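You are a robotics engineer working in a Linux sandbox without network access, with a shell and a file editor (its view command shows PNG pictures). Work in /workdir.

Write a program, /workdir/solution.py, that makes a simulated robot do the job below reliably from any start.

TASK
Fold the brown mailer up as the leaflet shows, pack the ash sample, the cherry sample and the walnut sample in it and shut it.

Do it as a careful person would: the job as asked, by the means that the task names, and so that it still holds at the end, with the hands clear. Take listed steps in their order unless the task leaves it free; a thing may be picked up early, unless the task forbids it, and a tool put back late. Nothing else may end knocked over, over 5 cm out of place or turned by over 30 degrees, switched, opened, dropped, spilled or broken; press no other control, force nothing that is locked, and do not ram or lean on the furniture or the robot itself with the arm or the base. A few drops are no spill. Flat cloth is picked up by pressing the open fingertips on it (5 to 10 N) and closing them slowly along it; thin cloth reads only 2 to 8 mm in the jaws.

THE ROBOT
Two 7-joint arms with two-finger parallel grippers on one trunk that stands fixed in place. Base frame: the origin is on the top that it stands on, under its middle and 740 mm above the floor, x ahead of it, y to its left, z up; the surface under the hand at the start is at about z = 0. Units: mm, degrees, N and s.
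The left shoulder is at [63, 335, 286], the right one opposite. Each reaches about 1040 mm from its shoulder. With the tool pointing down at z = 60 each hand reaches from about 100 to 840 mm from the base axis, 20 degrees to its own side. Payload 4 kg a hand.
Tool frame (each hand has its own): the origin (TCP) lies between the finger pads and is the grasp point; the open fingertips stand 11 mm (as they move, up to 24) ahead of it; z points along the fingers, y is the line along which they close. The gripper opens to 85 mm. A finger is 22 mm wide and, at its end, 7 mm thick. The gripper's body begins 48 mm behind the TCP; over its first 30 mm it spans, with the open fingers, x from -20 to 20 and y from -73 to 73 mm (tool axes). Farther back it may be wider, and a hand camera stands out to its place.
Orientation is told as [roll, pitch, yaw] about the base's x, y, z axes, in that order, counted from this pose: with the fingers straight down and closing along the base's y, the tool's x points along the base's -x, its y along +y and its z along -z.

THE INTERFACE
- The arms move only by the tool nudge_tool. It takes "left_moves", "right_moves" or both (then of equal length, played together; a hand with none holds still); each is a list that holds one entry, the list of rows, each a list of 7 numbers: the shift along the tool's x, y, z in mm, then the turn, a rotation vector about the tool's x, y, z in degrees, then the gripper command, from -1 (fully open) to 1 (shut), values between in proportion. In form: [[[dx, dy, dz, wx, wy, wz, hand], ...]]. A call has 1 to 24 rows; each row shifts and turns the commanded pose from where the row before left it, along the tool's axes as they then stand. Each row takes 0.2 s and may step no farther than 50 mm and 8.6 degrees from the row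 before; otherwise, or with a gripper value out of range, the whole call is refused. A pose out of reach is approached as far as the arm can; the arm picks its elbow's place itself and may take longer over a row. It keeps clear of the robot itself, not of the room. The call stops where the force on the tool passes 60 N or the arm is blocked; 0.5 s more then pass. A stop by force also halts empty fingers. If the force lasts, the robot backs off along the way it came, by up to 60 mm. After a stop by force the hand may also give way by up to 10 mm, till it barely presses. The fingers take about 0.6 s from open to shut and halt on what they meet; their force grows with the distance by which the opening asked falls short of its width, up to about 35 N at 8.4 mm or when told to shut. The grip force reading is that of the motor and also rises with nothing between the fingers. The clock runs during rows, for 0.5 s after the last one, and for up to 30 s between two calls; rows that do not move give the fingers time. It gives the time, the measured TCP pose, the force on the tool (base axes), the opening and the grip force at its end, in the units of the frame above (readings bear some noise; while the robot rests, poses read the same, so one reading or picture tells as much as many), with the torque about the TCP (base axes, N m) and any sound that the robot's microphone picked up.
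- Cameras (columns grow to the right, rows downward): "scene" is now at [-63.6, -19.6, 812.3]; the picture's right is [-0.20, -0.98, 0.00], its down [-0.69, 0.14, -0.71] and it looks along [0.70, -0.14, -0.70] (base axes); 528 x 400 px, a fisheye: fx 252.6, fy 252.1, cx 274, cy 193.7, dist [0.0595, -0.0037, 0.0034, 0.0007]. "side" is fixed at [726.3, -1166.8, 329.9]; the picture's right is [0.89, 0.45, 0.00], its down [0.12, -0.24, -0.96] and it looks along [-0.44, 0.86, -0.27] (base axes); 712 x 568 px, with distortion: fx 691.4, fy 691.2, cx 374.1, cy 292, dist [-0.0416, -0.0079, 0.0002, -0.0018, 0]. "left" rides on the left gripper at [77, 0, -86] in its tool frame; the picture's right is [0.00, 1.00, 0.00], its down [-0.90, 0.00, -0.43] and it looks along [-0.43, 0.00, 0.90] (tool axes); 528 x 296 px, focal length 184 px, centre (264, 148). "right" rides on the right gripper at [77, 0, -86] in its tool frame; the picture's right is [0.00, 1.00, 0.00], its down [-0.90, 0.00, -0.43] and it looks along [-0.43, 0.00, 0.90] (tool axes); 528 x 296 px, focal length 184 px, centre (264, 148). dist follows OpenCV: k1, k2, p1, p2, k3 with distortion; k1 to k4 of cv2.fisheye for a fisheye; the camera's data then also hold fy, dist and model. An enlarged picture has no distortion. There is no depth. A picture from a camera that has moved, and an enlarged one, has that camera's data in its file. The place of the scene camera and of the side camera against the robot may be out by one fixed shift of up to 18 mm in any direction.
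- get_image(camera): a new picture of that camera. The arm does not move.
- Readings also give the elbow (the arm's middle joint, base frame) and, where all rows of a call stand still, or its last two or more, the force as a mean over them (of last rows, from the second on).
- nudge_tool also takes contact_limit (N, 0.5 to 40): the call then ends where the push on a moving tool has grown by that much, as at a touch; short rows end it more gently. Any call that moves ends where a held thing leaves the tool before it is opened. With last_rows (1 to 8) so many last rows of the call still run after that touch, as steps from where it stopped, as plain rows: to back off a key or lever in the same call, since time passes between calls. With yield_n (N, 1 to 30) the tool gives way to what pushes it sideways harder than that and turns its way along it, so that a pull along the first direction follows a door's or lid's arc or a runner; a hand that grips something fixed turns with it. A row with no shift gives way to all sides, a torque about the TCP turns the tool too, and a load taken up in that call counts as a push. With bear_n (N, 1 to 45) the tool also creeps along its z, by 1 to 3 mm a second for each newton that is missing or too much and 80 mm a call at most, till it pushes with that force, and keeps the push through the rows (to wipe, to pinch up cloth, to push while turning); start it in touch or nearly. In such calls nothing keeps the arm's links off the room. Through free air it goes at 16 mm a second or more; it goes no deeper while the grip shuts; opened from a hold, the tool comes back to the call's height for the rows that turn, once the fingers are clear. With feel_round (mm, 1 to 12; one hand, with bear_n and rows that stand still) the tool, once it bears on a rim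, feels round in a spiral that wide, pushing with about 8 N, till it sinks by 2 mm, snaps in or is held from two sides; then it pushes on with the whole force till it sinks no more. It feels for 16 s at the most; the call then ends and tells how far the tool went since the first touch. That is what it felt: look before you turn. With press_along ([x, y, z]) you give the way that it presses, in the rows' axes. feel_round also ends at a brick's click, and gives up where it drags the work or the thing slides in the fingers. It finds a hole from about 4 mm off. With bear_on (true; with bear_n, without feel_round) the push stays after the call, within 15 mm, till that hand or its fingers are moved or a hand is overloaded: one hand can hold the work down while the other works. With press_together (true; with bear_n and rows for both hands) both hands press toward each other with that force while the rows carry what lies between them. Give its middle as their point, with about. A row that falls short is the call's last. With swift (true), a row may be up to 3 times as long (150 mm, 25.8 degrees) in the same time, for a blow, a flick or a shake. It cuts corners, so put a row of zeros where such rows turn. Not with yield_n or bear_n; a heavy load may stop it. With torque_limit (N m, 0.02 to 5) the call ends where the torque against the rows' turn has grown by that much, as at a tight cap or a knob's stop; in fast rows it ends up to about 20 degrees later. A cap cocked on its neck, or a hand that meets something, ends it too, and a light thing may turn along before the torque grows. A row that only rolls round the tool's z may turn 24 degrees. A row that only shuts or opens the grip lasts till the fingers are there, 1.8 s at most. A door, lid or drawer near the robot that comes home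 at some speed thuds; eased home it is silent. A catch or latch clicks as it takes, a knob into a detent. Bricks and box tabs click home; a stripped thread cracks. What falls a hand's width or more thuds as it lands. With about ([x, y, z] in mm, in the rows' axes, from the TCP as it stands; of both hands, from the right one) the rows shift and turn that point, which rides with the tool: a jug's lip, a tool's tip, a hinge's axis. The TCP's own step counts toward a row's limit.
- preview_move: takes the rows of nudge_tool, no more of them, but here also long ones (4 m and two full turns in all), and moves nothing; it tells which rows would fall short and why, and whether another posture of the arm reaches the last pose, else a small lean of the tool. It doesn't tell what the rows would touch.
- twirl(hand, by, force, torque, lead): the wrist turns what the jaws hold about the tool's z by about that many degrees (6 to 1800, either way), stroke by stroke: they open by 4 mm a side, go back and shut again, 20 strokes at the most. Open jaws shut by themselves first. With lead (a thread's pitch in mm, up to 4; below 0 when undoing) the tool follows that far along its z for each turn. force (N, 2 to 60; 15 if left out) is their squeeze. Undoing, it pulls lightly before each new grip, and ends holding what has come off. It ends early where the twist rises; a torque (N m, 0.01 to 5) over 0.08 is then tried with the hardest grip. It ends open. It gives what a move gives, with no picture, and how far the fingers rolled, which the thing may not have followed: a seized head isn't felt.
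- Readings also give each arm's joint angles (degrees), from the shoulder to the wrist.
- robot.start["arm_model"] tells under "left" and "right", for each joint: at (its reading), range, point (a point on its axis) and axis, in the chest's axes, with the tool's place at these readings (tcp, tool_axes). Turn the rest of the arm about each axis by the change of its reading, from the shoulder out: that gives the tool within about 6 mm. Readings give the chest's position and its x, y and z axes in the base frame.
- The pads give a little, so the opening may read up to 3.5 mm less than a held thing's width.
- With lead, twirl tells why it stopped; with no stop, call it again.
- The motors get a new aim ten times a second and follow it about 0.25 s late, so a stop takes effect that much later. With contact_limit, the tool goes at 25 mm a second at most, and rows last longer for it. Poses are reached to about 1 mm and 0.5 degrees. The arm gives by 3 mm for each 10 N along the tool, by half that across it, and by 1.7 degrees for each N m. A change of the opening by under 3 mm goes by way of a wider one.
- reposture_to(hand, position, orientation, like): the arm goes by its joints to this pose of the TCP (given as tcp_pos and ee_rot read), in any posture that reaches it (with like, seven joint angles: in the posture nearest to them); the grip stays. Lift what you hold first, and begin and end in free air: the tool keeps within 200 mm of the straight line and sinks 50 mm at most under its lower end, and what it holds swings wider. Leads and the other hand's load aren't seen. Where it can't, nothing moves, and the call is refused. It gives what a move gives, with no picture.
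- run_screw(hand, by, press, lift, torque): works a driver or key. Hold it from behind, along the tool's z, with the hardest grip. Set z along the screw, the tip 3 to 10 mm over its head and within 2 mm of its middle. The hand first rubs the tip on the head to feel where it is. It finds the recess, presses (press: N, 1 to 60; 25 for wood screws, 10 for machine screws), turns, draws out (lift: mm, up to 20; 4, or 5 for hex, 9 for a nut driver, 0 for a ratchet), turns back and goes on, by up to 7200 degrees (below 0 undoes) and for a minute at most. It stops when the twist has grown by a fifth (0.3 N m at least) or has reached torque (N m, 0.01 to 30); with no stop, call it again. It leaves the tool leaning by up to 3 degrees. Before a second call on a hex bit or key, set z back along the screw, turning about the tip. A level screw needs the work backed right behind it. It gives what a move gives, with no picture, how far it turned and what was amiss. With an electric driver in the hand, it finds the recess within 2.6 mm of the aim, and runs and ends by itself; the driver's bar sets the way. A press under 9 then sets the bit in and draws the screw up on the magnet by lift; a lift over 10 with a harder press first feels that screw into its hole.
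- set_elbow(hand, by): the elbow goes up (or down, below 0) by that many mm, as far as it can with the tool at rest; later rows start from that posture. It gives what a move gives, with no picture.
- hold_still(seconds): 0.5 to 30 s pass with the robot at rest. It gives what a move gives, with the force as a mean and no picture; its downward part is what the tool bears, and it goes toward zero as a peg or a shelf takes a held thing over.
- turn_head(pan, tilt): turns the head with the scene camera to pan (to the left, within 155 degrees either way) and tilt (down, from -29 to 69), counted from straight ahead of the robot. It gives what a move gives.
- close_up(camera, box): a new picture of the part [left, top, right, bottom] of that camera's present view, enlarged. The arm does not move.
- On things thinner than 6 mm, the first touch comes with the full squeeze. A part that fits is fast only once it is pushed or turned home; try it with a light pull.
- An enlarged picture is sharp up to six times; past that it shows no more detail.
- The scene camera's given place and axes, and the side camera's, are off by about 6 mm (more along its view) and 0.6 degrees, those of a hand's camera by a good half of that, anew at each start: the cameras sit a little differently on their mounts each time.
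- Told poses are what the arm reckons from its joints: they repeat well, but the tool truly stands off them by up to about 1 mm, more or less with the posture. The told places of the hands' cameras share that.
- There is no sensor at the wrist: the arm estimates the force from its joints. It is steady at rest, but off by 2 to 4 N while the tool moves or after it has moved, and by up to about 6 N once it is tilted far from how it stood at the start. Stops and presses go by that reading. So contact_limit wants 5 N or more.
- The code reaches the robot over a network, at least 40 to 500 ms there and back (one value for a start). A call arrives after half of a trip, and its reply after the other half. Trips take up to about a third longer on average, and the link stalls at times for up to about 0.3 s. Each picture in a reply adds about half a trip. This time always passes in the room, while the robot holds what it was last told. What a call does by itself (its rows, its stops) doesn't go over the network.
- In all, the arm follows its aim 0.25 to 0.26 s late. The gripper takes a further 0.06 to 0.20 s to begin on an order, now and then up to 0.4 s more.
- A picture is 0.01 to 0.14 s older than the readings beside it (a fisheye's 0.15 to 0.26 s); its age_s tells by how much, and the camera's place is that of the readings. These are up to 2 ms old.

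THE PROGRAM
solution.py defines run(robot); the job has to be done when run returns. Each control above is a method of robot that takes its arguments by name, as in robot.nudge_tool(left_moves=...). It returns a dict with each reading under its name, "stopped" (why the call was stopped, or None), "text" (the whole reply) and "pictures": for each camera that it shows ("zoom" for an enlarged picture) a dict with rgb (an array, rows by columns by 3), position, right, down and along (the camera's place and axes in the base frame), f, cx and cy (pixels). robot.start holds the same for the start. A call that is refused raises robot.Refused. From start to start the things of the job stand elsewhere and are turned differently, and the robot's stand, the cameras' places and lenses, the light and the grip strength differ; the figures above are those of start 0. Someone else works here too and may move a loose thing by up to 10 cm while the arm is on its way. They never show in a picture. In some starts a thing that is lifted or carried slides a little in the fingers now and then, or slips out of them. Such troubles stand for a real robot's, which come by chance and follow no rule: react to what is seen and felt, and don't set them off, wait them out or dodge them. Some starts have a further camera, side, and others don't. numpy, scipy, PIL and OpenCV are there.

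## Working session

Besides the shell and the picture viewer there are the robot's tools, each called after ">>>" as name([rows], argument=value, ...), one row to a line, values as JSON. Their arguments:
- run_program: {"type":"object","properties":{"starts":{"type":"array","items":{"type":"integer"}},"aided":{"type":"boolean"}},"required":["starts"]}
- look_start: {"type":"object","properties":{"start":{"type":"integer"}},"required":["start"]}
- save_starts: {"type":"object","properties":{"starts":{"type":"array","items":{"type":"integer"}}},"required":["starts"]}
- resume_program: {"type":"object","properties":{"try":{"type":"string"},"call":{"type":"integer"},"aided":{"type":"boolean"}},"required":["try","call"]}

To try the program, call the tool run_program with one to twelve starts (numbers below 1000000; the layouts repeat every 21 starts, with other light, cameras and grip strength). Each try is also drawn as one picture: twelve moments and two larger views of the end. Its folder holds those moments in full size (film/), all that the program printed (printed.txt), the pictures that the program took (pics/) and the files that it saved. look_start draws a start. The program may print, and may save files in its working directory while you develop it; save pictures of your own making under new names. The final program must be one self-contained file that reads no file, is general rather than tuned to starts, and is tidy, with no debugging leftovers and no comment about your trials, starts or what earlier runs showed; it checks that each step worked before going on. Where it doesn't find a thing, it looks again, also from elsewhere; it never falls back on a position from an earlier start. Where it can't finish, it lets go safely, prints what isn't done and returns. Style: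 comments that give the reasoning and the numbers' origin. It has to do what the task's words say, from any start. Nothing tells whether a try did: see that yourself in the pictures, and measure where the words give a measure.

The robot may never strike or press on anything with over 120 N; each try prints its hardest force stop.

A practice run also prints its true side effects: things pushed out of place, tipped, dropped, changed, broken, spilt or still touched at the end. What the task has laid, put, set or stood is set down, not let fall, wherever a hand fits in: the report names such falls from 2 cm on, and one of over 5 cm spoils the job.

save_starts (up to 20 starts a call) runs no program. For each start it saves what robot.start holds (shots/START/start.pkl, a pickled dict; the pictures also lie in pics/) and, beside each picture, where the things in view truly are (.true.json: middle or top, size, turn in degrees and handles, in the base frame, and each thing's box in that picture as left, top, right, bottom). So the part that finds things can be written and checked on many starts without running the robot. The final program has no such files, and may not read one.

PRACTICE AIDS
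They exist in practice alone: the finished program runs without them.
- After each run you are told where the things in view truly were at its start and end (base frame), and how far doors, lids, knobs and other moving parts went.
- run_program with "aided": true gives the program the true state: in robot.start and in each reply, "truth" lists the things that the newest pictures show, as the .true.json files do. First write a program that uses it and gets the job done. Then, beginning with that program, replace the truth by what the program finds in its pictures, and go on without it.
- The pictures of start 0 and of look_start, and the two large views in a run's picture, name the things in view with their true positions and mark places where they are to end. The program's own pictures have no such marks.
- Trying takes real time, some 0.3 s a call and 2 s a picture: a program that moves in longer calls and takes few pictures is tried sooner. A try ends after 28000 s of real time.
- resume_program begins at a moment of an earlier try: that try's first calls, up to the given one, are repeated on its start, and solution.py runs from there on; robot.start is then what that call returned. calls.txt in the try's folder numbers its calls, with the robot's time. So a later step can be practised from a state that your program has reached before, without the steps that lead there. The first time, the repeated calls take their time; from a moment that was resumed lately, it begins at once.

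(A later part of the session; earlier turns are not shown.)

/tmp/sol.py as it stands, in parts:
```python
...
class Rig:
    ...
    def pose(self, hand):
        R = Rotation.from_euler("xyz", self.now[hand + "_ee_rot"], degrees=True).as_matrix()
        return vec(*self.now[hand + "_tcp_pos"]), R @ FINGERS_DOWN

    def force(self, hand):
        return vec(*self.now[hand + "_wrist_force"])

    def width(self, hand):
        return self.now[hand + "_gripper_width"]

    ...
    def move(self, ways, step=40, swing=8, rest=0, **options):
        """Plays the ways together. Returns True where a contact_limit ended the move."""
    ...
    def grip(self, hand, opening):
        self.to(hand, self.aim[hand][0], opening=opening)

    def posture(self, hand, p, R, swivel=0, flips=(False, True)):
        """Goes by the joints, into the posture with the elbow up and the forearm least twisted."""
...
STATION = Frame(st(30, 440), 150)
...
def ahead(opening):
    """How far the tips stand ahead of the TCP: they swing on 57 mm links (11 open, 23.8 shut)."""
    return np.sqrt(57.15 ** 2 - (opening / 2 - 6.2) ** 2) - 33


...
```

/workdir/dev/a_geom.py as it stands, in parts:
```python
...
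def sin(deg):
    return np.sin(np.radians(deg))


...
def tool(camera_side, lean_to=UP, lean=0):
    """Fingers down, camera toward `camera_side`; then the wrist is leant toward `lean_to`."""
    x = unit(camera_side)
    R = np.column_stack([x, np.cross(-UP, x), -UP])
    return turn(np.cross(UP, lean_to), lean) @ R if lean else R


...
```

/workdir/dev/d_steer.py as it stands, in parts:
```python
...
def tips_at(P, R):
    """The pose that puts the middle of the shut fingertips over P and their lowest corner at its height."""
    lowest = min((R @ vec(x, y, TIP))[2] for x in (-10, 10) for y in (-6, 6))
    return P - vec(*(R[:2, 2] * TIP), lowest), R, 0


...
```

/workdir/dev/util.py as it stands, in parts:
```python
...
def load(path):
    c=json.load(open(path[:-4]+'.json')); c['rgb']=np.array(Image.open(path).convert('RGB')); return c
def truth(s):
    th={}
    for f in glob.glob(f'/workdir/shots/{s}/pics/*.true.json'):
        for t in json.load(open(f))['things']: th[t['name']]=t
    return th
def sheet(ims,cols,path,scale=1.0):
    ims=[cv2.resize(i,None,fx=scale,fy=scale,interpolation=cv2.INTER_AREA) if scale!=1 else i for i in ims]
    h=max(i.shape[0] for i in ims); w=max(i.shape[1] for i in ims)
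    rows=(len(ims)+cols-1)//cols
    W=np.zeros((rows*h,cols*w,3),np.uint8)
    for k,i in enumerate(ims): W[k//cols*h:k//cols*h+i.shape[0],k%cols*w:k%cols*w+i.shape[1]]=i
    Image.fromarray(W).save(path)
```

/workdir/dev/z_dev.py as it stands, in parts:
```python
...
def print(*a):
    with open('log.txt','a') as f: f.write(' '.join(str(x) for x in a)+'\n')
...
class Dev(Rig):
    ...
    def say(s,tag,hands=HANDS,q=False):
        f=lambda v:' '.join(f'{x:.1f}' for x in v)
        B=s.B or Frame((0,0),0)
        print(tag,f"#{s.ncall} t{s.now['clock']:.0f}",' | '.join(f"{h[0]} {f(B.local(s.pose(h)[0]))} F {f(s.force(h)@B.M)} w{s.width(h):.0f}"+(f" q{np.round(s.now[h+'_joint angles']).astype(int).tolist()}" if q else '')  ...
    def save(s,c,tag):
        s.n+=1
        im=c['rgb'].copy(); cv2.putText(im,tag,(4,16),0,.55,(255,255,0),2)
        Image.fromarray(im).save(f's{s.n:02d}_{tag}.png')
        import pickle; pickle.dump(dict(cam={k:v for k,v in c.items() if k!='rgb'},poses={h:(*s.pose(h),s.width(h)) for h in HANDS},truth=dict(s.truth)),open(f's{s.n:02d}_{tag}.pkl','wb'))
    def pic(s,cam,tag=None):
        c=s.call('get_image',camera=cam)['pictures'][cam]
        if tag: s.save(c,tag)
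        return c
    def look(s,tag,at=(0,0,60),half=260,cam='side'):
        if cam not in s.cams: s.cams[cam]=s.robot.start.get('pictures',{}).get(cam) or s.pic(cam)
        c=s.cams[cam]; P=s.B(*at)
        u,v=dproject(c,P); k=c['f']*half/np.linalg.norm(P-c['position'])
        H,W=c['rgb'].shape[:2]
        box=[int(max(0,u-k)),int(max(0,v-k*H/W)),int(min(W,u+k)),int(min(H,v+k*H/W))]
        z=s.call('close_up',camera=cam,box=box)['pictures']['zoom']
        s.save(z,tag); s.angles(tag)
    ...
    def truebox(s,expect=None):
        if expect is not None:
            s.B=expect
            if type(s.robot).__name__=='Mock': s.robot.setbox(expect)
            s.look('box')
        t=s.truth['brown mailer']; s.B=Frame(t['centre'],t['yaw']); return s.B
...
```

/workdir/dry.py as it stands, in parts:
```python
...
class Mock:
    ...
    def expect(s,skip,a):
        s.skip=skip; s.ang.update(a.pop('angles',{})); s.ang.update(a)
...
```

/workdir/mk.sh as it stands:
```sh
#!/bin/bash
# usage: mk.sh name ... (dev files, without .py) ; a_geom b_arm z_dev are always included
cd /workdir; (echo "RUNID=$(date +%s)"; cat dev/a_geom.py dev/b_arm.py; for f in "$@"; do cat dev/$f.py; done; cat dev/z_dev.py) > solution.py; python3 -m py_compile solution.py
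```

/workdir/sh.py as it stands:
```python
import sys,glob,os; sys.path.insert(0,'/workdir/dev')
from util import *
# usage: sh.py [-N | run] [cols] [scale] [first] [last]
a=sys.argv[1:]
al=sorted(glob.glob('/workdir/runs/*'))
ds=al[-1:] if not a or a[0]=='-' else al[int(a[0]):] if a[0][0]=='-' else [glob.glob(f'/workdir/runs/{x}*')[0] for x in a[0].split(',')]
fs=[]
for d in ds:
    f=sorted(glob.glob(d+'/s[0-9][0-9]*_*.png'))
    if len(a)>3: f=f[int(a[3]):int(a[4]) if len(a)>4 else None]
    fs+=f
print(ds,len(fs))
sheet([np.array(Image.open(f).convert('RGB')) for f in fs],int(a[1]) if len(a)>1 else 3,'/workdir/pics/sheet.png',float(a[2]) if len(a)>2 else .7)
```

>>> resume_program(try="048_start1", call=162, aided=true)

```text
start 1: the program ran to its end; ended at 304 s after 27 calls; force stops 0; side effects: sample box is still touched; sample box left side is still touched; sample box left roll is still touched; sample box left inner is still touched; picture: runs/049_start1/film.png
truly, at the start (base frame, mm): brown mailer middle [292.0, -469.0, 2.0], turned -57.0 degrees; ash sample middle [479.0, -772.0, 8.0], turned 53.0 degrees; brown mailer inside top [295.0, -467.0, 3.0], turned -57.0 degrees; cherry sample middle [510.0, -609.0, 8.0], turned -65.0 degrees; walnut sample middle [672.0, -452.0, 8.0], turned -139.0 degrees; brown mailer right inner wall middle [409.0, -647.0, 2.0], turned to 0.0 degrees (shut 90.0, open 0.0); brown mailer right wall top middle [389.0, -616.0, 2.0], turned to 0.0 degrees (shut 90.0, open 0.0); brown mailer right outer wall middle [368.0, -584.0, 2.0], turned to 0.0 degrees (shut 90.0, open 0.0); brown mailer right back ear middle [441.0, -523.0, 2.0], turned to 0.0 degrees (shut 90.0, open 0.0); brown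 mailer right front ear middle [283.0, -627.0, 2.0], turned to -0.0 degrees (shut 90.0, open 0.0); brown mailer right lid wing middle [516.0, -462.0, 2.0], turned to 0.0 degrees (shut 90.0, open 0.0); brown mailer back wall middle [372.0, -416.0, 2.0], turned to -0.0 degrees (shut 90.0, open 0.0); brown mailer front wall middle [212.0, -521.0, 2.0], turned to 0.0 degrees (shut 90.0, open 0.0); leaflet middle [582.0, -104.0, 133.0], turned -43.0 degrees; brown mailer lid middle [451.0, -364.0, 2.0], turned to -0.0 degrees (shut 90.0, open 0.0); brown mailer left lid wing middle [387.0, -266.0, 2.0], turned to 0.0 degrees (shut 90.0, open 0.0)
truly, at the end (base frame, mm): brown mailer middle [340.0, -293.0, 2.0], turned 153.0 degrees; ash sample middle [479.0, -772.0, 8.0], turned 53.0 degrees; brown mailer inside top [338.0, -297.0, 3.0], turned 153.0 degrees; cherry sample middle [542.0, -643.0, 8.0], turned 45.0 degrees; walnut sample middle [717.0, -454.0, 8.0], turned -137.0 degrees; brown mailer left outer wall middle [432.0, -340.0, 36.0], turned to 90.4 degrees (shut 90.0, open 0.0); brown mailer left inner wall middle [426.0, -337.0, 39.0], turned to 108.1 degrees (shut 90.0, open 0.0); brown mailer left back ear middle [412.0, -372.0, 38.0], turned to 90.0 degrees (shut 90.0, open 0.0); brown mailer left wall top middle [429.0, -338.0, 72.0], turned to 72.0 degrees (shut 90.0, open 0.0); brown mailer left front ear middle [446.0, -305.0, 38.0], turned to 90.0 degrees (shut 90.0, open 0.0); brown mailer right outer wall middle [217.0, -231.0, 2.0], turned to 0.1 degrees (shut 90.0, open 0.0); brown mailer front wall middle [369.0, -235.0, 36.0], turned to 83.4 degrees (shut 90.0, open 0.0); brown mailer right front ear middle [257.0, -175.0, 34.0], turned to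 -7.0 degrees (shut 90.0, open 0.0); brown mailer back wall middle [310.0, -352.0, 36.0], turned to 83.4 degrees (shut 90.0, open 0.0); brown mailer right back ear middle [194.0, -306.0, 33.0], turned to -25.2 degrees (shut 90.0, open 0.0); brown mailer right wall top middle [183.0, -214.0, 2.0], turned to -0.1 degrees (shut 90.0, open 0.0)
truly, parts that move: brown mailer right inner wall turns from 90 (shut) to 0 (open) degrees: 0 at the start, 0 to 0 on the way, -0 at the end; brown mailer right wall top turns from 90 (shut) to 0 (open) degrees: 0 at the start, -0.1 to 0 on the way, -0.1 at the end; brown mailer right outer wall turns from 90 (shut) to 0 (open) degrees: 0 at the start, 0 to 0.5 on the way, 0.1 at the end; brown mailer right back ear turns from 90 (shut) to 0 (open) degrees: 0 at the start, -50.3 to 0 on the way, -25.2 at the end; brown mailer right front ear turns from 90 (shut) to 0 (open) degrees: -0 at the start, -19 to -0 on the way, -7 at the end; brown mailer right lid wing turns from 90 (shut) to 0 (open) degrees: 0 at the start, 0 to 0 on the way, 0 at the end; brown mailer back wall turns from 90 (shut) to 0 (open) degrees: -0 at the start, -0 to 152.7 on the way, 83.4 at the end; brown mailer front wall turns from 90 (shut) to 0 (open) degrees: 0 at the start, -0.1 to 143.3 on the way, 83.4 at the end
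```

```bash
cd /workdir && sed -e 's/Rbacear=[-0-9?]*//; s/Rfroear=[-0-9?]*//; s/lid=[-0-9?]*//; s/tuc=[-0-9?]*//' runs/049_start1/log.txt | cut -c1-200; python3 sh.py - 3 .6
```

```text
start g2 #1 t280 r -96.4 -1.0 69.1 F -1.8 -1.8 3.9 w29
  > start Ltop=10 Linn=127 Lout=90 Lfroear=90 Lbacear=90 fro=79  bac=78  | box 0 0 2 yaw 0 tilt 0
slid g1 #4 t283 r -87.9 0.2 58.8 F -0.2 -0.3 4.0 w40
  > slid Ltop=10 Linn=128 Lout=90 Lfroear=90 Lbacear=90 fro=79  bac=78  | box 0 0 2 yaw 0 tilt 0
c165 g24 #6 t284 r -90.9 0.0 53.1 F 10.3 0.8 17.2 w30
  > c165 Ltop=27 Linn=125 Lout=90 Lfroear=90 Lbacear=90 fro=79  bac=79  | box 0 0 2 yaw 0 tilt 0
pinch g21 #8 t286 r -95.1 0.1 49.1 F 10.3 -0.1 12.3 w22
  > pinch Ltop=41 Linn=123 Lout=90 Lfroear=90 Lbacear=90 fro=80  bac=80  | box -1 0 2 yaw 0 tilt 0
lean15 g12 #10 t288 r -99.5 -2.4 49.2 F 2.0 1.1 1.8 w17
  > lean15 Ltop=47 Linn=123 Lout=90 Lfroear=90 Lbacear=90 fro=81  bac=81  | box -3 -4 2 yaw 2 tilt 0
bear25 z12.8 g6 #12 t290 r -100.9 -4.1 39.0 F 0.1 0.6 9.8 w14
  > bear25 z12.8 Ltop=52 Linn=122 Lout=90 Lfroear=90 Lbacear=90 fro=81  bac=81  | box -3 -4 2 yaw 2 tilt 0
bear35 g3 #14 t292 r -101.8 -3.7 30.4 F 2.2 2.7 32.7 w13
  > bear35 Ltop=56 Linn=121 Lout=90 Lfroear=90 Lbacear=90 fro=82  bac=82  | box -3 -4 2 yaw 2 tilt 0
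   STOP nudge_tool clock: 293.4 left_tcp_pos: [285.2, -258.0, 27.7] left_ee_rot: [0.7, -8.5, -118.8] left_wrist_force: [-0.5, 5.6, 29.8] left_mean force: [-0.41, 5.44, 29.22] left_still pressing with:
bear44 g1 #16 t293 r -102.1 -3.8 30.6 F 1.1 -0.6 4.4 w12
  > bear44 Ltop=59 Linn=119 Lout=90 Lfroear=90? Lbacear=90 fro=82  bac=82  | box -3 -4 2 yaw 2 tilt 0
w7 g8 #18 t296 r -103.2 -3.7 29.3 F 8.0 0.9 43.5 w11
  > w7 Ltop=65 Linn=115 Lout=90 Lfroear=90? Lbacear=90 fro=83  bac=83  | box -3 -4 2 yaw 2 tilt 0
w12 g1 #20 t298 r -103.8 -3.3 28.9 F 9.2 0.5 43.0 w12
  > w12 Ltop=69 Linn=111 Lout=90 Lfroear=90? Lbacear=90 fro=83  bac=83  | box -3 -4 2 yaw 2 tilt 0
tilt3 g5 #22 t300 r -104.0 -3.3 28.9 F 4.4 -1.3 43.6 w14
  > tilt3 Ltop=72 Linn=108 Lout=90 Lfroear=90? Lbacear=90 fro=83  bac=83  | box -3 -4 2 yaw 2 tilt 0
tilt6 g10 #24 t303 r -103.8 -3.3 29.2 F 4.9 -1.6 46.6 w17
  > tilt6 Ltop=73 Linn=107 Lout=90 Lfroear=90 Lbacear=90 fro=83  bac=83  | box -3 -4 2 yaw 2 tilt 0
up g10 #26 t304 r -103.6 -3.6 29.4 F -3.1 -3.2 11.6 w16
  > up Ltop=72 Linn=108 Lout=90 Lfroear=90? Lbacear=90 fro=83  bac=83  | box -3 -4 2 yaw 2 tilt 0
['/workdir/runs/049_start1'] 13
```

View /workdir/pics/sheet.png

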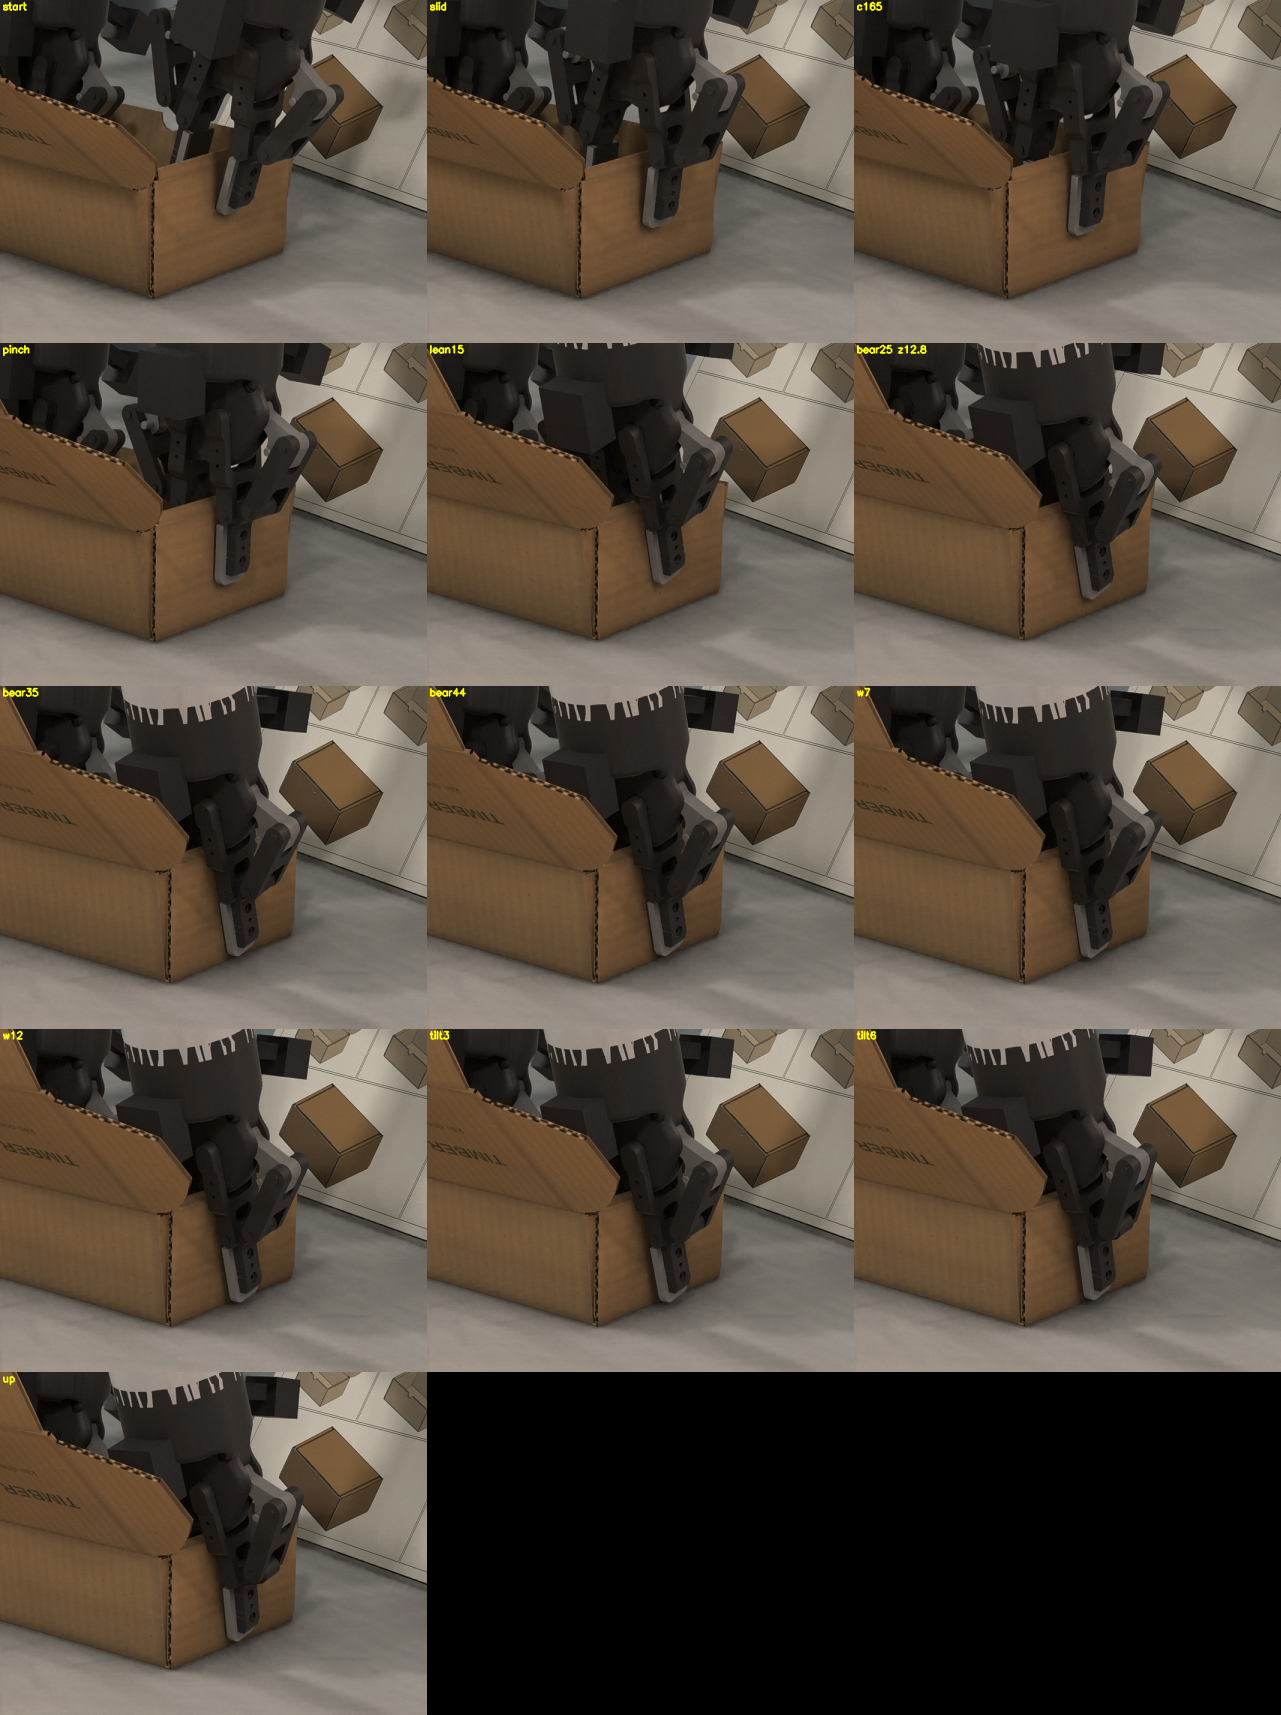

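```bash
cd /workdir
cat > dev/e24.py <<'EOF'
def straddle(B,side,v,z,lean,opening):
    R=tool(-B.V,B.V,lean)
    return B(side*(104.5-max(opening,10)/2),v,z+11*sin(abs(lean)))-ahead(opening)*R[:,2],R,opening
def main(b):
    mock=type(b.robot).__name__=='Mock'; side=-1; hand='right'
    if mock:
        B=b.truebox(STATION); b.posture('left',tips_at(B(65,-5,3),tool(-B.V,-B.V,8))[0],tool(-B.V,-B.V,8),20); b.grip('left',0); b.posture('right',B(-99.4,0,70),tool(-B.V)); b.grip('right',30)
        b.expect(angles={'front':82,('front ear',1):-22,'back':82,'lid':-39,'tuck':26,('back ear',1):-31,**{(n,-1):90 for n in('outer','top','inner','front ear','back ear')}},skip=[(n,-1) for n in('outer','top','inner','front ear','back ear')])
    else: b.pic('scene')
    B=b.truebox(); out=side*B.U
    def lk(t):
        p,Rn=b.pose(hand); z=(p+ahead(b.width(hand))*Rn[:,2])[2]-11*sin(28)
        b.say(t+' g%.0f z%.1f'%(b.now[hand+'_gripper_force'],z),[hand]); b.look(t,at=(side*90,0,70),half=150)
    b.move({hand:[straddle(B,side,-3,42,6,36),straddle(B,side,-22,36,28,41)]},step=6,swing=4); lk('leant')
    b.move({hand:[straddle(B,side,-22,14,28,42)]},step=6); lk('low')
    b.move({hand:[straddle(B,side,-22,13,28,w) for w in(36,30,24,20)]},rest=3); lk('w20')
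    z=13
    for force,w in((20,20),(35,18),(42,16),(42,12),(42,8),(45,14),(50,11),(50,5),(50,12)):
        if b.heard: break
        z-=np.clip((force-b.force(hand)[2])/3.6,-4,6)
        b.move({hand:[straddle(B,side,-22,z,28,w)]},step=2,rest=4); lk('f%d w%d aim%.0f'%(force,w,z))
    b.move({hand:[straddle(B,side,-22,14,28,14)]},step=5); lk('eased')
    b.move({hand:[straddle(B,side,-22,30,15,30)]},step=8); lk('open')
EOF
./mk.sh c_blank h_model d_steer f_prim g_fold i_shut e24 && C=4-12 V=1 timeout 100 python3 dry.py 1 1 | grep -v "^  >" | cut -c1-200
```

```text
leant g0 z36.0 #6 t14 r -84.0 -11.5 60.9 F 0.0 0.0 0.0 w41
low g0 z14.0 #8 t16 r -83.5 -11.6 38.8 F 0.0 0.0 0.0 w42
w20 g0 z13.0 #10 t18 r -94.5 -10.7 39.4 F 0.0 0.0 0.0 w20
f20 w20 aim7 g0 z7.4 #12 t20 r -94.5 -10.7 33.8 F 0.0 0.0 0.0 w20
f35 w18 aim1 g0 z1.4 #14 t22 r -95.5 -10.7 27.9 F 0.0 0.0 0.0 w18
f42 w16 aim-5 g0 z-4.6 #16 t25 r -96.5 -10.7 21.9 F 0.0 0.0 0.0 w16
f42 w12 aim-11 g0 z-10.6 #18 t27 r -98.5 -10.7 15.9 F 0.0 0.0 0.0 w12
f42 w8 aim-17 g0 z-16.6 #20 t29 r -99.5 -10.7 9.9 F 0.0 0.0 0.0 w8
f45 w14 aim-23 g0 z-22.6 #22 t32 r -97.5 -10.7 3.9 F 0.0 0.0 0.0 w14
f50 w11 aim-29 g0 z-28.6 #24 t34 r -99.0 -10.7 -2.1 F 0.0 0.0 0.0 w11
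f50 w5 aim-35 g0 z-34.6 #26 t36 r -99.5 -10.7 -8.2 F 0.0 0.0 0.0 w5
f50 w12 aim-41 g0 z-40.6 #28 t38 r -98.5 -10.7 -14.1 F 0.0 0.0 0.0 w12
eased g0 z14.0 #30 t41 r -97.5 -10.7 40.5 F 0.0 0.0 0.0 w14
open g0 z27.7 #32 t42 r -89.5 -15.9 55.5 F 0.0 0.0 0.0 w30

calls 33 clock 42 elbow s max 84
```

>>> resume_program(try="048_start1", call=162, aided=true)

```text
start 1: the program ran to its end; ended at 311 s after 30 calls; force stops 0; side effects: sample box is still touched; sample box left side is still touched; picture: runs/050_start1/film.png
truly, at the start (base frame, mm): brown mailer middle [292.0, -469.0, 2.0], turned -57.0 degrees; ash sample middle [479.0, -772.0, 8.0], turned 53.0 degrees; brown mailer inside top [295.0, -467.0, 3.0], turned -57.0 degrees; cherry sample middle [510.0, -609.0, 8.0], turned -65.0 degrees; walnut sample middle [672.0, -452.0, 8.0], turned -139.0 degrees; brown mailer right inner wall middle [409.0, -647.0, 2.0], turned to 0.0 degrees (shut 90.0, open 0.0); brown mailer right wall top middle [389.0, -616.0, 2.0], turned to 0.0 degrees (shut 90.0, open 0.0); brown mailer right outer wall middle [368.0, -584.0, 2.0], turned to 0.0 degrees (shut 90.0, open 0.0); brown mailer right back ear middle [441.0, -523.0, 2.0], turned to 0.0 degrees (shut 90.0, open 0.0); brown mailer right front ear middle [283.0, -627.0, 2.0], turned to -0.0 degrees (shut 90.0, open 0.0); brown mailer right lid wing middle [516.0, -462.0, 2.0], turned to 0.0 degrees (shut 90.0, open 0.0); brown mailer back wall middle [372.0, -416.0, 2.0], turned to -0.0 degrees (shut 90.0, open 0.0); brown mailer front wall middle [212.0, -521.0, 2.0], turned to 0.0 degrees (shut 90.0, open 0.0); leaflet middle [582.0, -104.0, 133.0], turned -43.0 degrees;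 brown mailer lid middle [451.0, -364.0, 2.0], turned to -0.0 degrees (shut 90.0, open 0.0); brown mailer left lid wing middle [387.0, -266.0, 2.0], turned to 0.0 degrees (shut 90.0, open 0.0)
truly, at the end (base frame, mm): brown mailer middle [336.0, -296.0, 2.0], turned 151.0 degrees; ash sample middle [479.0, -772.0, 8.0], turned 53.0 degrees; brown mailer inside top [334.0, -300.0, 3.0], turned 151.0 degrees; cherry sample middle [542.0, -643.0, 8.0], turned 45.0 degrees; walnut sample middle [717.0, -454.0, 8.0], turned -137.0 degrees; brown mailer left inner wall middle [420.0, -343.0, 37.0], turned to 94.2 degrees (shut 90.0, open 0.0); brown mailer left wall top middle [424.0, -345.0, 71.0], turned to 85.2 degrees (shut 90.0, open 0.0); brown mailer left outer wall middle [427.0, -346.0, 36.0], turned to 89.7 degrees (shut 90.0, open 0.0); brown mailer left front ear middle [442.0, -312.0, 37.0], turned to 90.0 degrees (shut 90.0, open 0.0); brown mailer left back ear middle [405.0, -377.0, 37.0], turned to 90.0 degrees (shut 90.0, open 0.0); brown mailer right outer wall middle [216.0, -229.0, 2.0], turned to 0.1 degrees (shut 90.0, open 0.0); brown mailer front wall middle [368.0, -239.0, 36.0], turned to 84.0 degrees (shut 90.0, open 0.0); brown mailer right front ear middle [258.0, -174.0, 34.0], turned to -7.0 degrees (shut 90.0, open 0.0); brown mailer back wall middle [305.0, -353.0, 36.0], turned to 84.0 degrees (shut 90.0, open 0.0); brown mailer right back ear middle [190.0, -302.0, 33.0], turned to -25.2 degrees (shut 90.0, open 0.0); brown mailer right wall top middle [183.0, -211.0, 2.0], turned to -0.1 degrees (shut 90.0, open 0.0)
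truly, parts that move: brown mailer right inner wall turns from 90 (shut) to 0 (open) degrees: 0 at the start, 0 to 0 on the way, 0 at the end; brown mailer right wall top turns from 90 (shut) to 0 (open) degrees: 0 at the start, -0.1 to 0 on the way, -0.1 at the end; brown mailer right outer wall turns from 90 (shut) to 0 (open) degrees: 0 at the start, 0 to 0.1 on the way, 0.1 at the end; brown mailer right back ear turns from 90 (shut) to 0 (open) degrees: 0 at the start, -25.2 to 0 on the way, -25.2 at the end; brown mailer right front ear turns from 90 (shut) to 0 (open) degrees: -0 at the start, -7 to -0 on the way, -7 at the end; brown mailer right lid wing turns from 90 (shut) to 0 (open) degrees: 0 at the start, 0 to 0 on the way, 0 at the end; brown mailer back wall turns from 90 (shut) to 0 (open) degrees: -0 at the start, -0 to 84 on the way, 84 at the end; brown mailer front wall turns from 90 (shut) to 0 (open) degrees: 0 at the start, 0 to 84 on the way, 84 at the end
```

```bash
cd /workdir && cat > pl.sh <<'EOF'
#!/bin/bash
for d in $(ls -d /workdir/runs/* | tail -${1:-1}); do echo "== $d"; sed -e 's/[RL]bacear=[-0-9?]* //g; s/[RL]froear=[-0-9?]* //g; s/lid=[-0-9?]*//; s/tuc=[-0-9?]*//' $d/log.txt | awk '/^  >/{ $1="";$2=""; printf "   >%s", $0; next} {printf "\n%s",$0}' | cut -c1-${2:-230}; echo; done
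EOF
chmod +x pl.sh; ./pl.sh; python3 sh.py - 4 .45
```

```text
== /workdir/runs/050_start1

leant g2 z35.7 #2 t284 r -84.0 -11.1 60.6 F 0.9 -1.4 1.6 w42   >  Ltop=9 Linn=128 Lout=90 fro=79 bac=78 | box 0 0 2 yaw 0 tilt 0
low g7 z16.3 #5 t286 r -85.8 -11.2 40.8 F -0.3 -1.2 11.8 w45   >  Ltop=22 Linn=125 Lout=90 fro=79 bac=79 | box 0 0 2 yaw 0 tilt 0
w20 g19 z13.4 #7 t288 r -91.4 -10.1 39.5 F 7.6 -1.1 6.0 w29   >  Ltop=35 Linn=125 Lout=90 fro=80 bac=80 | box -1 -0 2 yaw 0 tilt 0
f20 w20 aim9 g9 z11.9 #9 t291 r -94.3 -9.9 38.4 F 5.1 0.3 11.6 w23   >  w20 aim9 Ltop=43 Linn=123 Lout=90 fro=81 bac=81 | box -1 0 2 yaw 0 tilt 0
f35 w18 aim3 g6 z10.7 #11 t293 r -95.9 -9.8 37.3 F 6.4 1.5 24.4 w20   >  w18 aim3 Ltop=47 Linn=122 Lout=90 fro=81 bac=81 | box -1 0 2 yaw 0 tilt 0
f42 w16 aim-2 g8 z9.9 #13 t295 r -96.8 -9.4 36.7 F 8.0 0.8 36.9 w19   >  w16 aim-2 Ltop=50 Linn=122 Lout=90 fro=82 bac=82 | box -1 0 2 yaw 0 tilt 0
f42 w12 aim-3 g6 z9.2 #15 t297 r -98.2 -9.6 36.0 F 10.3 -0.2 38.3 w14   >  w12 aim-3 Ltop=55 Linn=120 Lout=90 fro=82 bac=82 | box -1 0 2 yaw 0 tilt 0
f42 w8 aim-4 g12 z9.2 #17 t299 r -99.4 -9.7 36.0 F 10.4 -0.8 37.5 w13   >  w8 aim-4 Ltop=57 Linn=120 Lout=90 fro=82 bac=82 | box -1 0 2 yaw 0 tilt 0
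f45 w14 aim-6 g1 z8.2 #19 t301 r -99.1 -9.5 35.1 F 7.0 2.0 42.1 w14   >  w14 aim-6 Ltop=65 Linn=111 Lout=90 fro=82 bac=82 | box -1 0 2 yaw 0 tilt 0
f50 w11 aim-9 g7 z7.8 #21 t304 r -99.7 -9.4 34.7 F 9.4 0.0 47.3 w13   >  w11 aim-9 Ltop=68 Linn=109 Lout=90 fro=83 bac=83 | box -1 0 2 yaw 0 tilt 0
f50 w5 aim-9 g16 z7.5 #23 t305 r -101.4 -9.8 34.4 F 8.8 0.4 50.7 w10   >  w5 aim-9 Ltop=71 Linn=109 Lout=90 fro=83 bac=83 | box -1 0 2 yaw 0 tilt 0
   SOUND heard: click, click
f50 w12 aim-9 g0 z6.0 #25 t307 r -100.4 -9.6 32.9 F 6.2 -0.7 45.7 w12   >  w12 aim-9 Ltop=85 Linn=96 Lout=90 fro=84 bac=84 | box -1 0 2 yaw 0 tilt 0
eased g2 z13.1 #27 t310 r -99.3 -10.2 39.6 F -4.7 -0.2 -0.9 w14   >  Ltop=86 Linn=94 Lout=90 fro=84 bac=84 | box -1 0 2 yaw 0 tilt 0
open g1 z26.9 #29 t311 r -91.2 -15.8 54.7 F -3.6 -1.3 -3.2 w30   >  Ltop=85 Linn=94 Lout=90 fro=84 bac=84 | box -1 0 2 yaw 0 tilt 0

['/workdir/runs/050_start1'] 14
```

```bash
cd /workdir
python3 - <<'EOF'
import pickle,glob,numpy as np
for s in (13,):
  for f in sorted(glob.glob(f'runs/048_start{s}/v*.pkl')):
    d=pickle.load(open(f,'rb')); t=d['truth']; m=t['brown mailer']; c=np.array(m['centre'])
    L=np.array(t['leaflet']['centre'])
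    print(f[-18:],L,t['leaflet']['yaw'],'leaflet' in d['fresh'],'L st',round((L[0]+L[1])/2**.5),round((L[0]-L[1])/2**.5),'box',round((c[0]+c[1])/2**.5),round((c[0]-c[1])/2**.5),m['yaw'])
print(t['leaflet'])
EOF
grep -v "^  >" runs/048_start13/log.txt | head -36 | cut -c1-150; for n in $(seq 0 19); do python3 - <<EOF
import sys; sys.path.insert(0,'dev')
from util import truth
import numpy as np
t=truth($n); L=t.get('leaflet')
if L: c=L['centre']; print($n,round((c[0]+c[1])/2**.5),round((c[0]-c[1])/2**.5),c[2],L['yaw'],L['size'],end=' | ')
EOF
done
```

```text
rt13/v01_first.pkl [ 568. -108.  133.] -42.0 True L st 325 478 box -193 487 -43.0
t13/v02_second.pkl [ 568. -108.  133.] -42.0 True L st 325 478 box -193 487 -43.0
rt13/v03_third.pkl [ 568. -108.  133.] -42.0 True L st 325 478 box -193 487 -43.0
13/v04_samples.pkl [ 568. -108.  133.] -42.0 True L st 325 478 box -193 487 -43.0
_sample_cherry.pkl [ 568. -108.  133.] -42.0 True L st 325 478 box -193 487 -43.0
_sample_cherry.pkl [ 568. -108.  133.] -42.0 True L st 325 478 box -193 487 -43.0
v07_sample_ash.pkl [ 568. -108.  133.] -42.0 True L st 325 478 box -193 487 -43.0
v08_sample_ash.pkl [ 568. -108.  133.] -42.0 True L st 325 478 box -193 487 -43.0
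t13/v09_parked.pkl [ 568. -108.  133.] -42.0 True L st 325 478 box -193 487 -43.0
t13/v10_stroke.pkl [ 568. -108.  133.] -42.0 True L st 325 478 box -147 445 -80.0
t13/v11_stroke.pkl [ 568. -108.  133.] -42.0 True L st 325 478 box -136 421 -102.0
t13/v12_stroke.pkl [ 568. -108.  133.] -42.0 True L st 325 478 box -4 416 -176.0
t13/v13_stroke.pkl [ 568. -108.  133.] -42.0 True L st 325 478 box -3 426 175.0
t13/v14_stroke.pkl [ 568. -108.  133.] -42.0 False L st 325 478 box 28 442 151.0
13/v15_station.pkl [ 568. -108.  133.] -42.0 False L st 325 478 box 28 442 151.0
rt13/v16_front.pkl [ 568. -108.  133.] -42.0 False L st 325 478 box 26 442 151.0
art13/v17_back.pkl [ 568. -108.  133.] -42.0 False L st 325 478 box 27 445 152.0
art13/v18_held.pkl [ 568. -108.  133.] -42.0 False L st 325 478 box 27 445 152.0
tart13/v19_ear.pkl [ 568. -108.  133.] -42.0 False L st 325 478 box 27 447 152.0
art13/v20_ears.pkl [ 568. -108.  133.] -42.0 False L st 325 478 box 26 448 152.0
t13/v21_rolled.pkl [ 568. -108.  133.] -42.0 False L st 325 478 box 25 448 152.0
{'name': 'leaflet', 'centre': [568.0, -108.0, 133.0], 'size': [420.0, 193.0, 265.0], 'yaw': -42.0, 'tilt': 0, 'foot_top_z': [0.0, 265.0]}
first #8 t19 l -196.3 300.6 320.3 F 1.5 0.4 -0.6 w85 | r 119.7 188.8 320.2 F -0.1 -1.8 -0.2 w85
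second #12 t22 l -196.4 300.6 320.2 F 2.1 0.6 0.2 w85 | r 157.6 127.6 329.9 F -0.2 -1.3 -1.2 w85
third #16 t25 l -196.4 300.6 320.3 F 1.7 0.8 -0.2 w85 | r 338.8 161.0 299.7 F -0.3 -1.3 -1.0 w85
table end 952.0
   sample cherry off 0.0 37 676
gripped #24 t33 r 196.8 222.7 26.6 F 0.2 -1.4 -0.4 w48
down #27 t40 r 324.5 222.1 26.6 F 0.2 -1.5 -0.1 w48
   sample cherry off 1.8 40 804
   sample ash off 0.0 158 774
gripped #35 t50 r 298.9 340.6 26.6 F -0.1 -2.8 -0.3 w48
down #38 t54 r 329.3 341.5 26.8 F 0.5 -0.4 1.2 w48
   sample ash off 1.7 160 804
parked #47 t64 l -196.3 300.6 320.2 F -0.5 -0.1 -1.2 w85 | r 119.8 189.1 319.7 F 0.2 -0.8 -0.9 w85
stroke #54 t74 l -112.4 256.8 95.8 F 1.0 -0.4 -0.4 w0 | r 138.1 141.3 94.0 F 0.9 -0.8 -2.4 w0
stroke #61 t81 l -141.9 139.3 94.1 F 1.8 0.5 -1.3 w0 | r 105.6 260.5 94.0 F 0.7 -0.3 -2.6 w0
stroke #69 t93 l -172.9 -80.4 95.7 F -0.1 0.2 -0.5 w0 | r 107.7 257.1 96.0 F -0.8 1.8 -1.9 w0
stroke #76 t99 l -173.7 -79.4 95.5 F -0.6 1.5 -0.7 w0 | r 107.6 257.3 96.0 F -0.3 2.0 -1.5 w0
stroke #83 t107 l 174.9 -74.9 94.7 F -0.6 0.7 -1.0 w0 | r -174.9 74.9 93.8 F -2.4 0.2 -1.0 w0
station #89 t112 l 135.6 -114.3 319.5 F 1.4 0.9 -1.1 w85 | r -144.4 69.9 320.0 F -1.4 1.4 -1.3 w85
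edge give 8.7 shift 0.0 #96 t124 l -70.7 -105.5 23.0 F 3.4 -12.7 4.1 w52
lifted give 5.6 #97 t128 l -71.5 -53.1 90.6 F -0.4 -5.0 7.4 w51
short 4.5 #100 t135 l 54.6 -29.1 60.5 F 0.2 -7.4 5.1 w0
short 1.2 #101 t136 l 54.2 -26.7 58.1 F 0.9 -7.6 5.6 w0
front #108 t149 l 55.0 -109.3 129.6 F -1.1 0.7 0.3 w0 | r -75.2 61.4 114.8 F -0.6 1.1 -1.7 w0
edge give 6.2 shift 0.0 #114 t162 r -55.8 288.0 24.3 F 0.5 13.4 -2.5 w52
lifted give 1.9 #115 t166 r -55.3 247.2 78.0 F -1.0 3.5 -0.7 w50
short 9.8 #122 t185 r -70.0 38.5 53.2 F -0.9 15.2 15.8 w0
short 3.2 #123 t186 r -70.1 35.2 48.9 F -0.4 16.0 25.0 w0
short -0.8 #124 t186 r -70.1 33.4 46.4 F -1.1 14.0 23.0 w0
back #129 t200 l -54.7 -22.4 27.5 F 5.3 -4.0 29.2 w0 | r -71.2 249.8 46.2 F 0.6 3.0 0.0 w0
held #138 t208 l 64.5 -7.6 27.4 F 8.3 -8.5 30.5 w0 q[74, 56, 15, 71, -25, 51, -112] | r -259.5 201.7 81.4 F -0.6 3.7 -0.5 w0 q[-72, 62, -24, 80, -28, 
short -1.5 #142 t220 r -76.1 25.7 37.9 F -1.5 -0.1 -1.3 w0
ear #147 t232 l 63.5 -6.8 27.8 F 8.2 -6.3 28.8 w0 | r -222.7 20.0 63.0 F 0.9 2.3 -0.8 w0
short 1.5 #152 t245 r -79.0 -27.0 37.5 F -3.1 3.9 0.0 w0
short -0.5 #153 t246 r -78.4 -28.2 37.9 F -3.1 3.5 -0.4 w0
ears #158 t259 l 63.7 -6.5 27.6 F 6.8 -4.4 28.6 w0 | r -222.2 -19.4 62.8 F -1.7 2.7 -0.4 w0
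0 319 472 133.0 -45.0 [420.0, 193.0, 265.0] | 1 338 485 133.0 -43.0 [420.0, 193.0, 265.0] | 2 341 359 133.0 -44.0 [420.0, 193.0, 265.0] | 3 344 432 133.0 -44.0 [420.0, 193.0, 265.0] | 4 328 494 133.0 -43.0 [420.0, 193.0, 265.0] | 5 336 486 133.0 -46.0 [420.0, 193.0, 265.0] | 6 336 497 133.0 -46.0 [420.0, 193.0, 265.0] | 7 328 513 133.0 -49.0 [420.0, 193.0, 265.0] | 8 315 499 133.0 -43.0 [420.0, 193.0, 265.0] | 9 341 451 133.0 -45.0 [420.0, 193.0, 265.0] | 10 333 486 133.0 -49.0 [420.0, 193.0, 265.0] | 11 339 549 133.0 -42.0 [420.0, 193.0, 265.0] | 12 333 424 133.0 -47.0 [420.0, 193.0, 265.0] | 13 325 478 133.0 -42.0 [420.0, 193.0, 265.0] | 14 320 483 133.0 -49.0 [420.0, 193.0, 265.0] | 15 339 356 133.0 -44.0 [420.0, 193.0, 265.0] | 16 334 414 133.0 -41.0 [420.0, 193.0, 265.0] | 17 320 431 133.0 -41.0 [420.0, 193.0, 265.0] | 18 325 482 133.0 -44.0 [420.0, 193.0, 265.0] | 19 337 528 133.0 -44.0 [420.0, 193.0, 265.0] | 
```

```bash
cd /workdir && python3 -c "
from PIL import Image
import glob
fs=sorted(glob.glob('runs/048_start13/film/*'))[4:]
o=Image.new('RGB',(4*330,2*400))
for k,f in enumerate(fs): o.paste(Image.open(f).crop((150,110,260,300)).resize((330,400),Image.LANCZOS),(k%4*330,k//4*400))
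o.save('pics/sheet.png'); print(fs)"
```

```text
['runs/048_start13/film/04_80s.png', 'runs/048_start13/film/05_103s.png', 'runs/048_start13/film/06_122s.png', 'runs/048_start13/film/07_156s.png', 'runs/048_start13/film/08_186s.png', 'runs/048_start13/film/09_229s.png', 'runs/048_start13/film/10_290s.png', 'runs/048_start13/film/11_328s.png']
```

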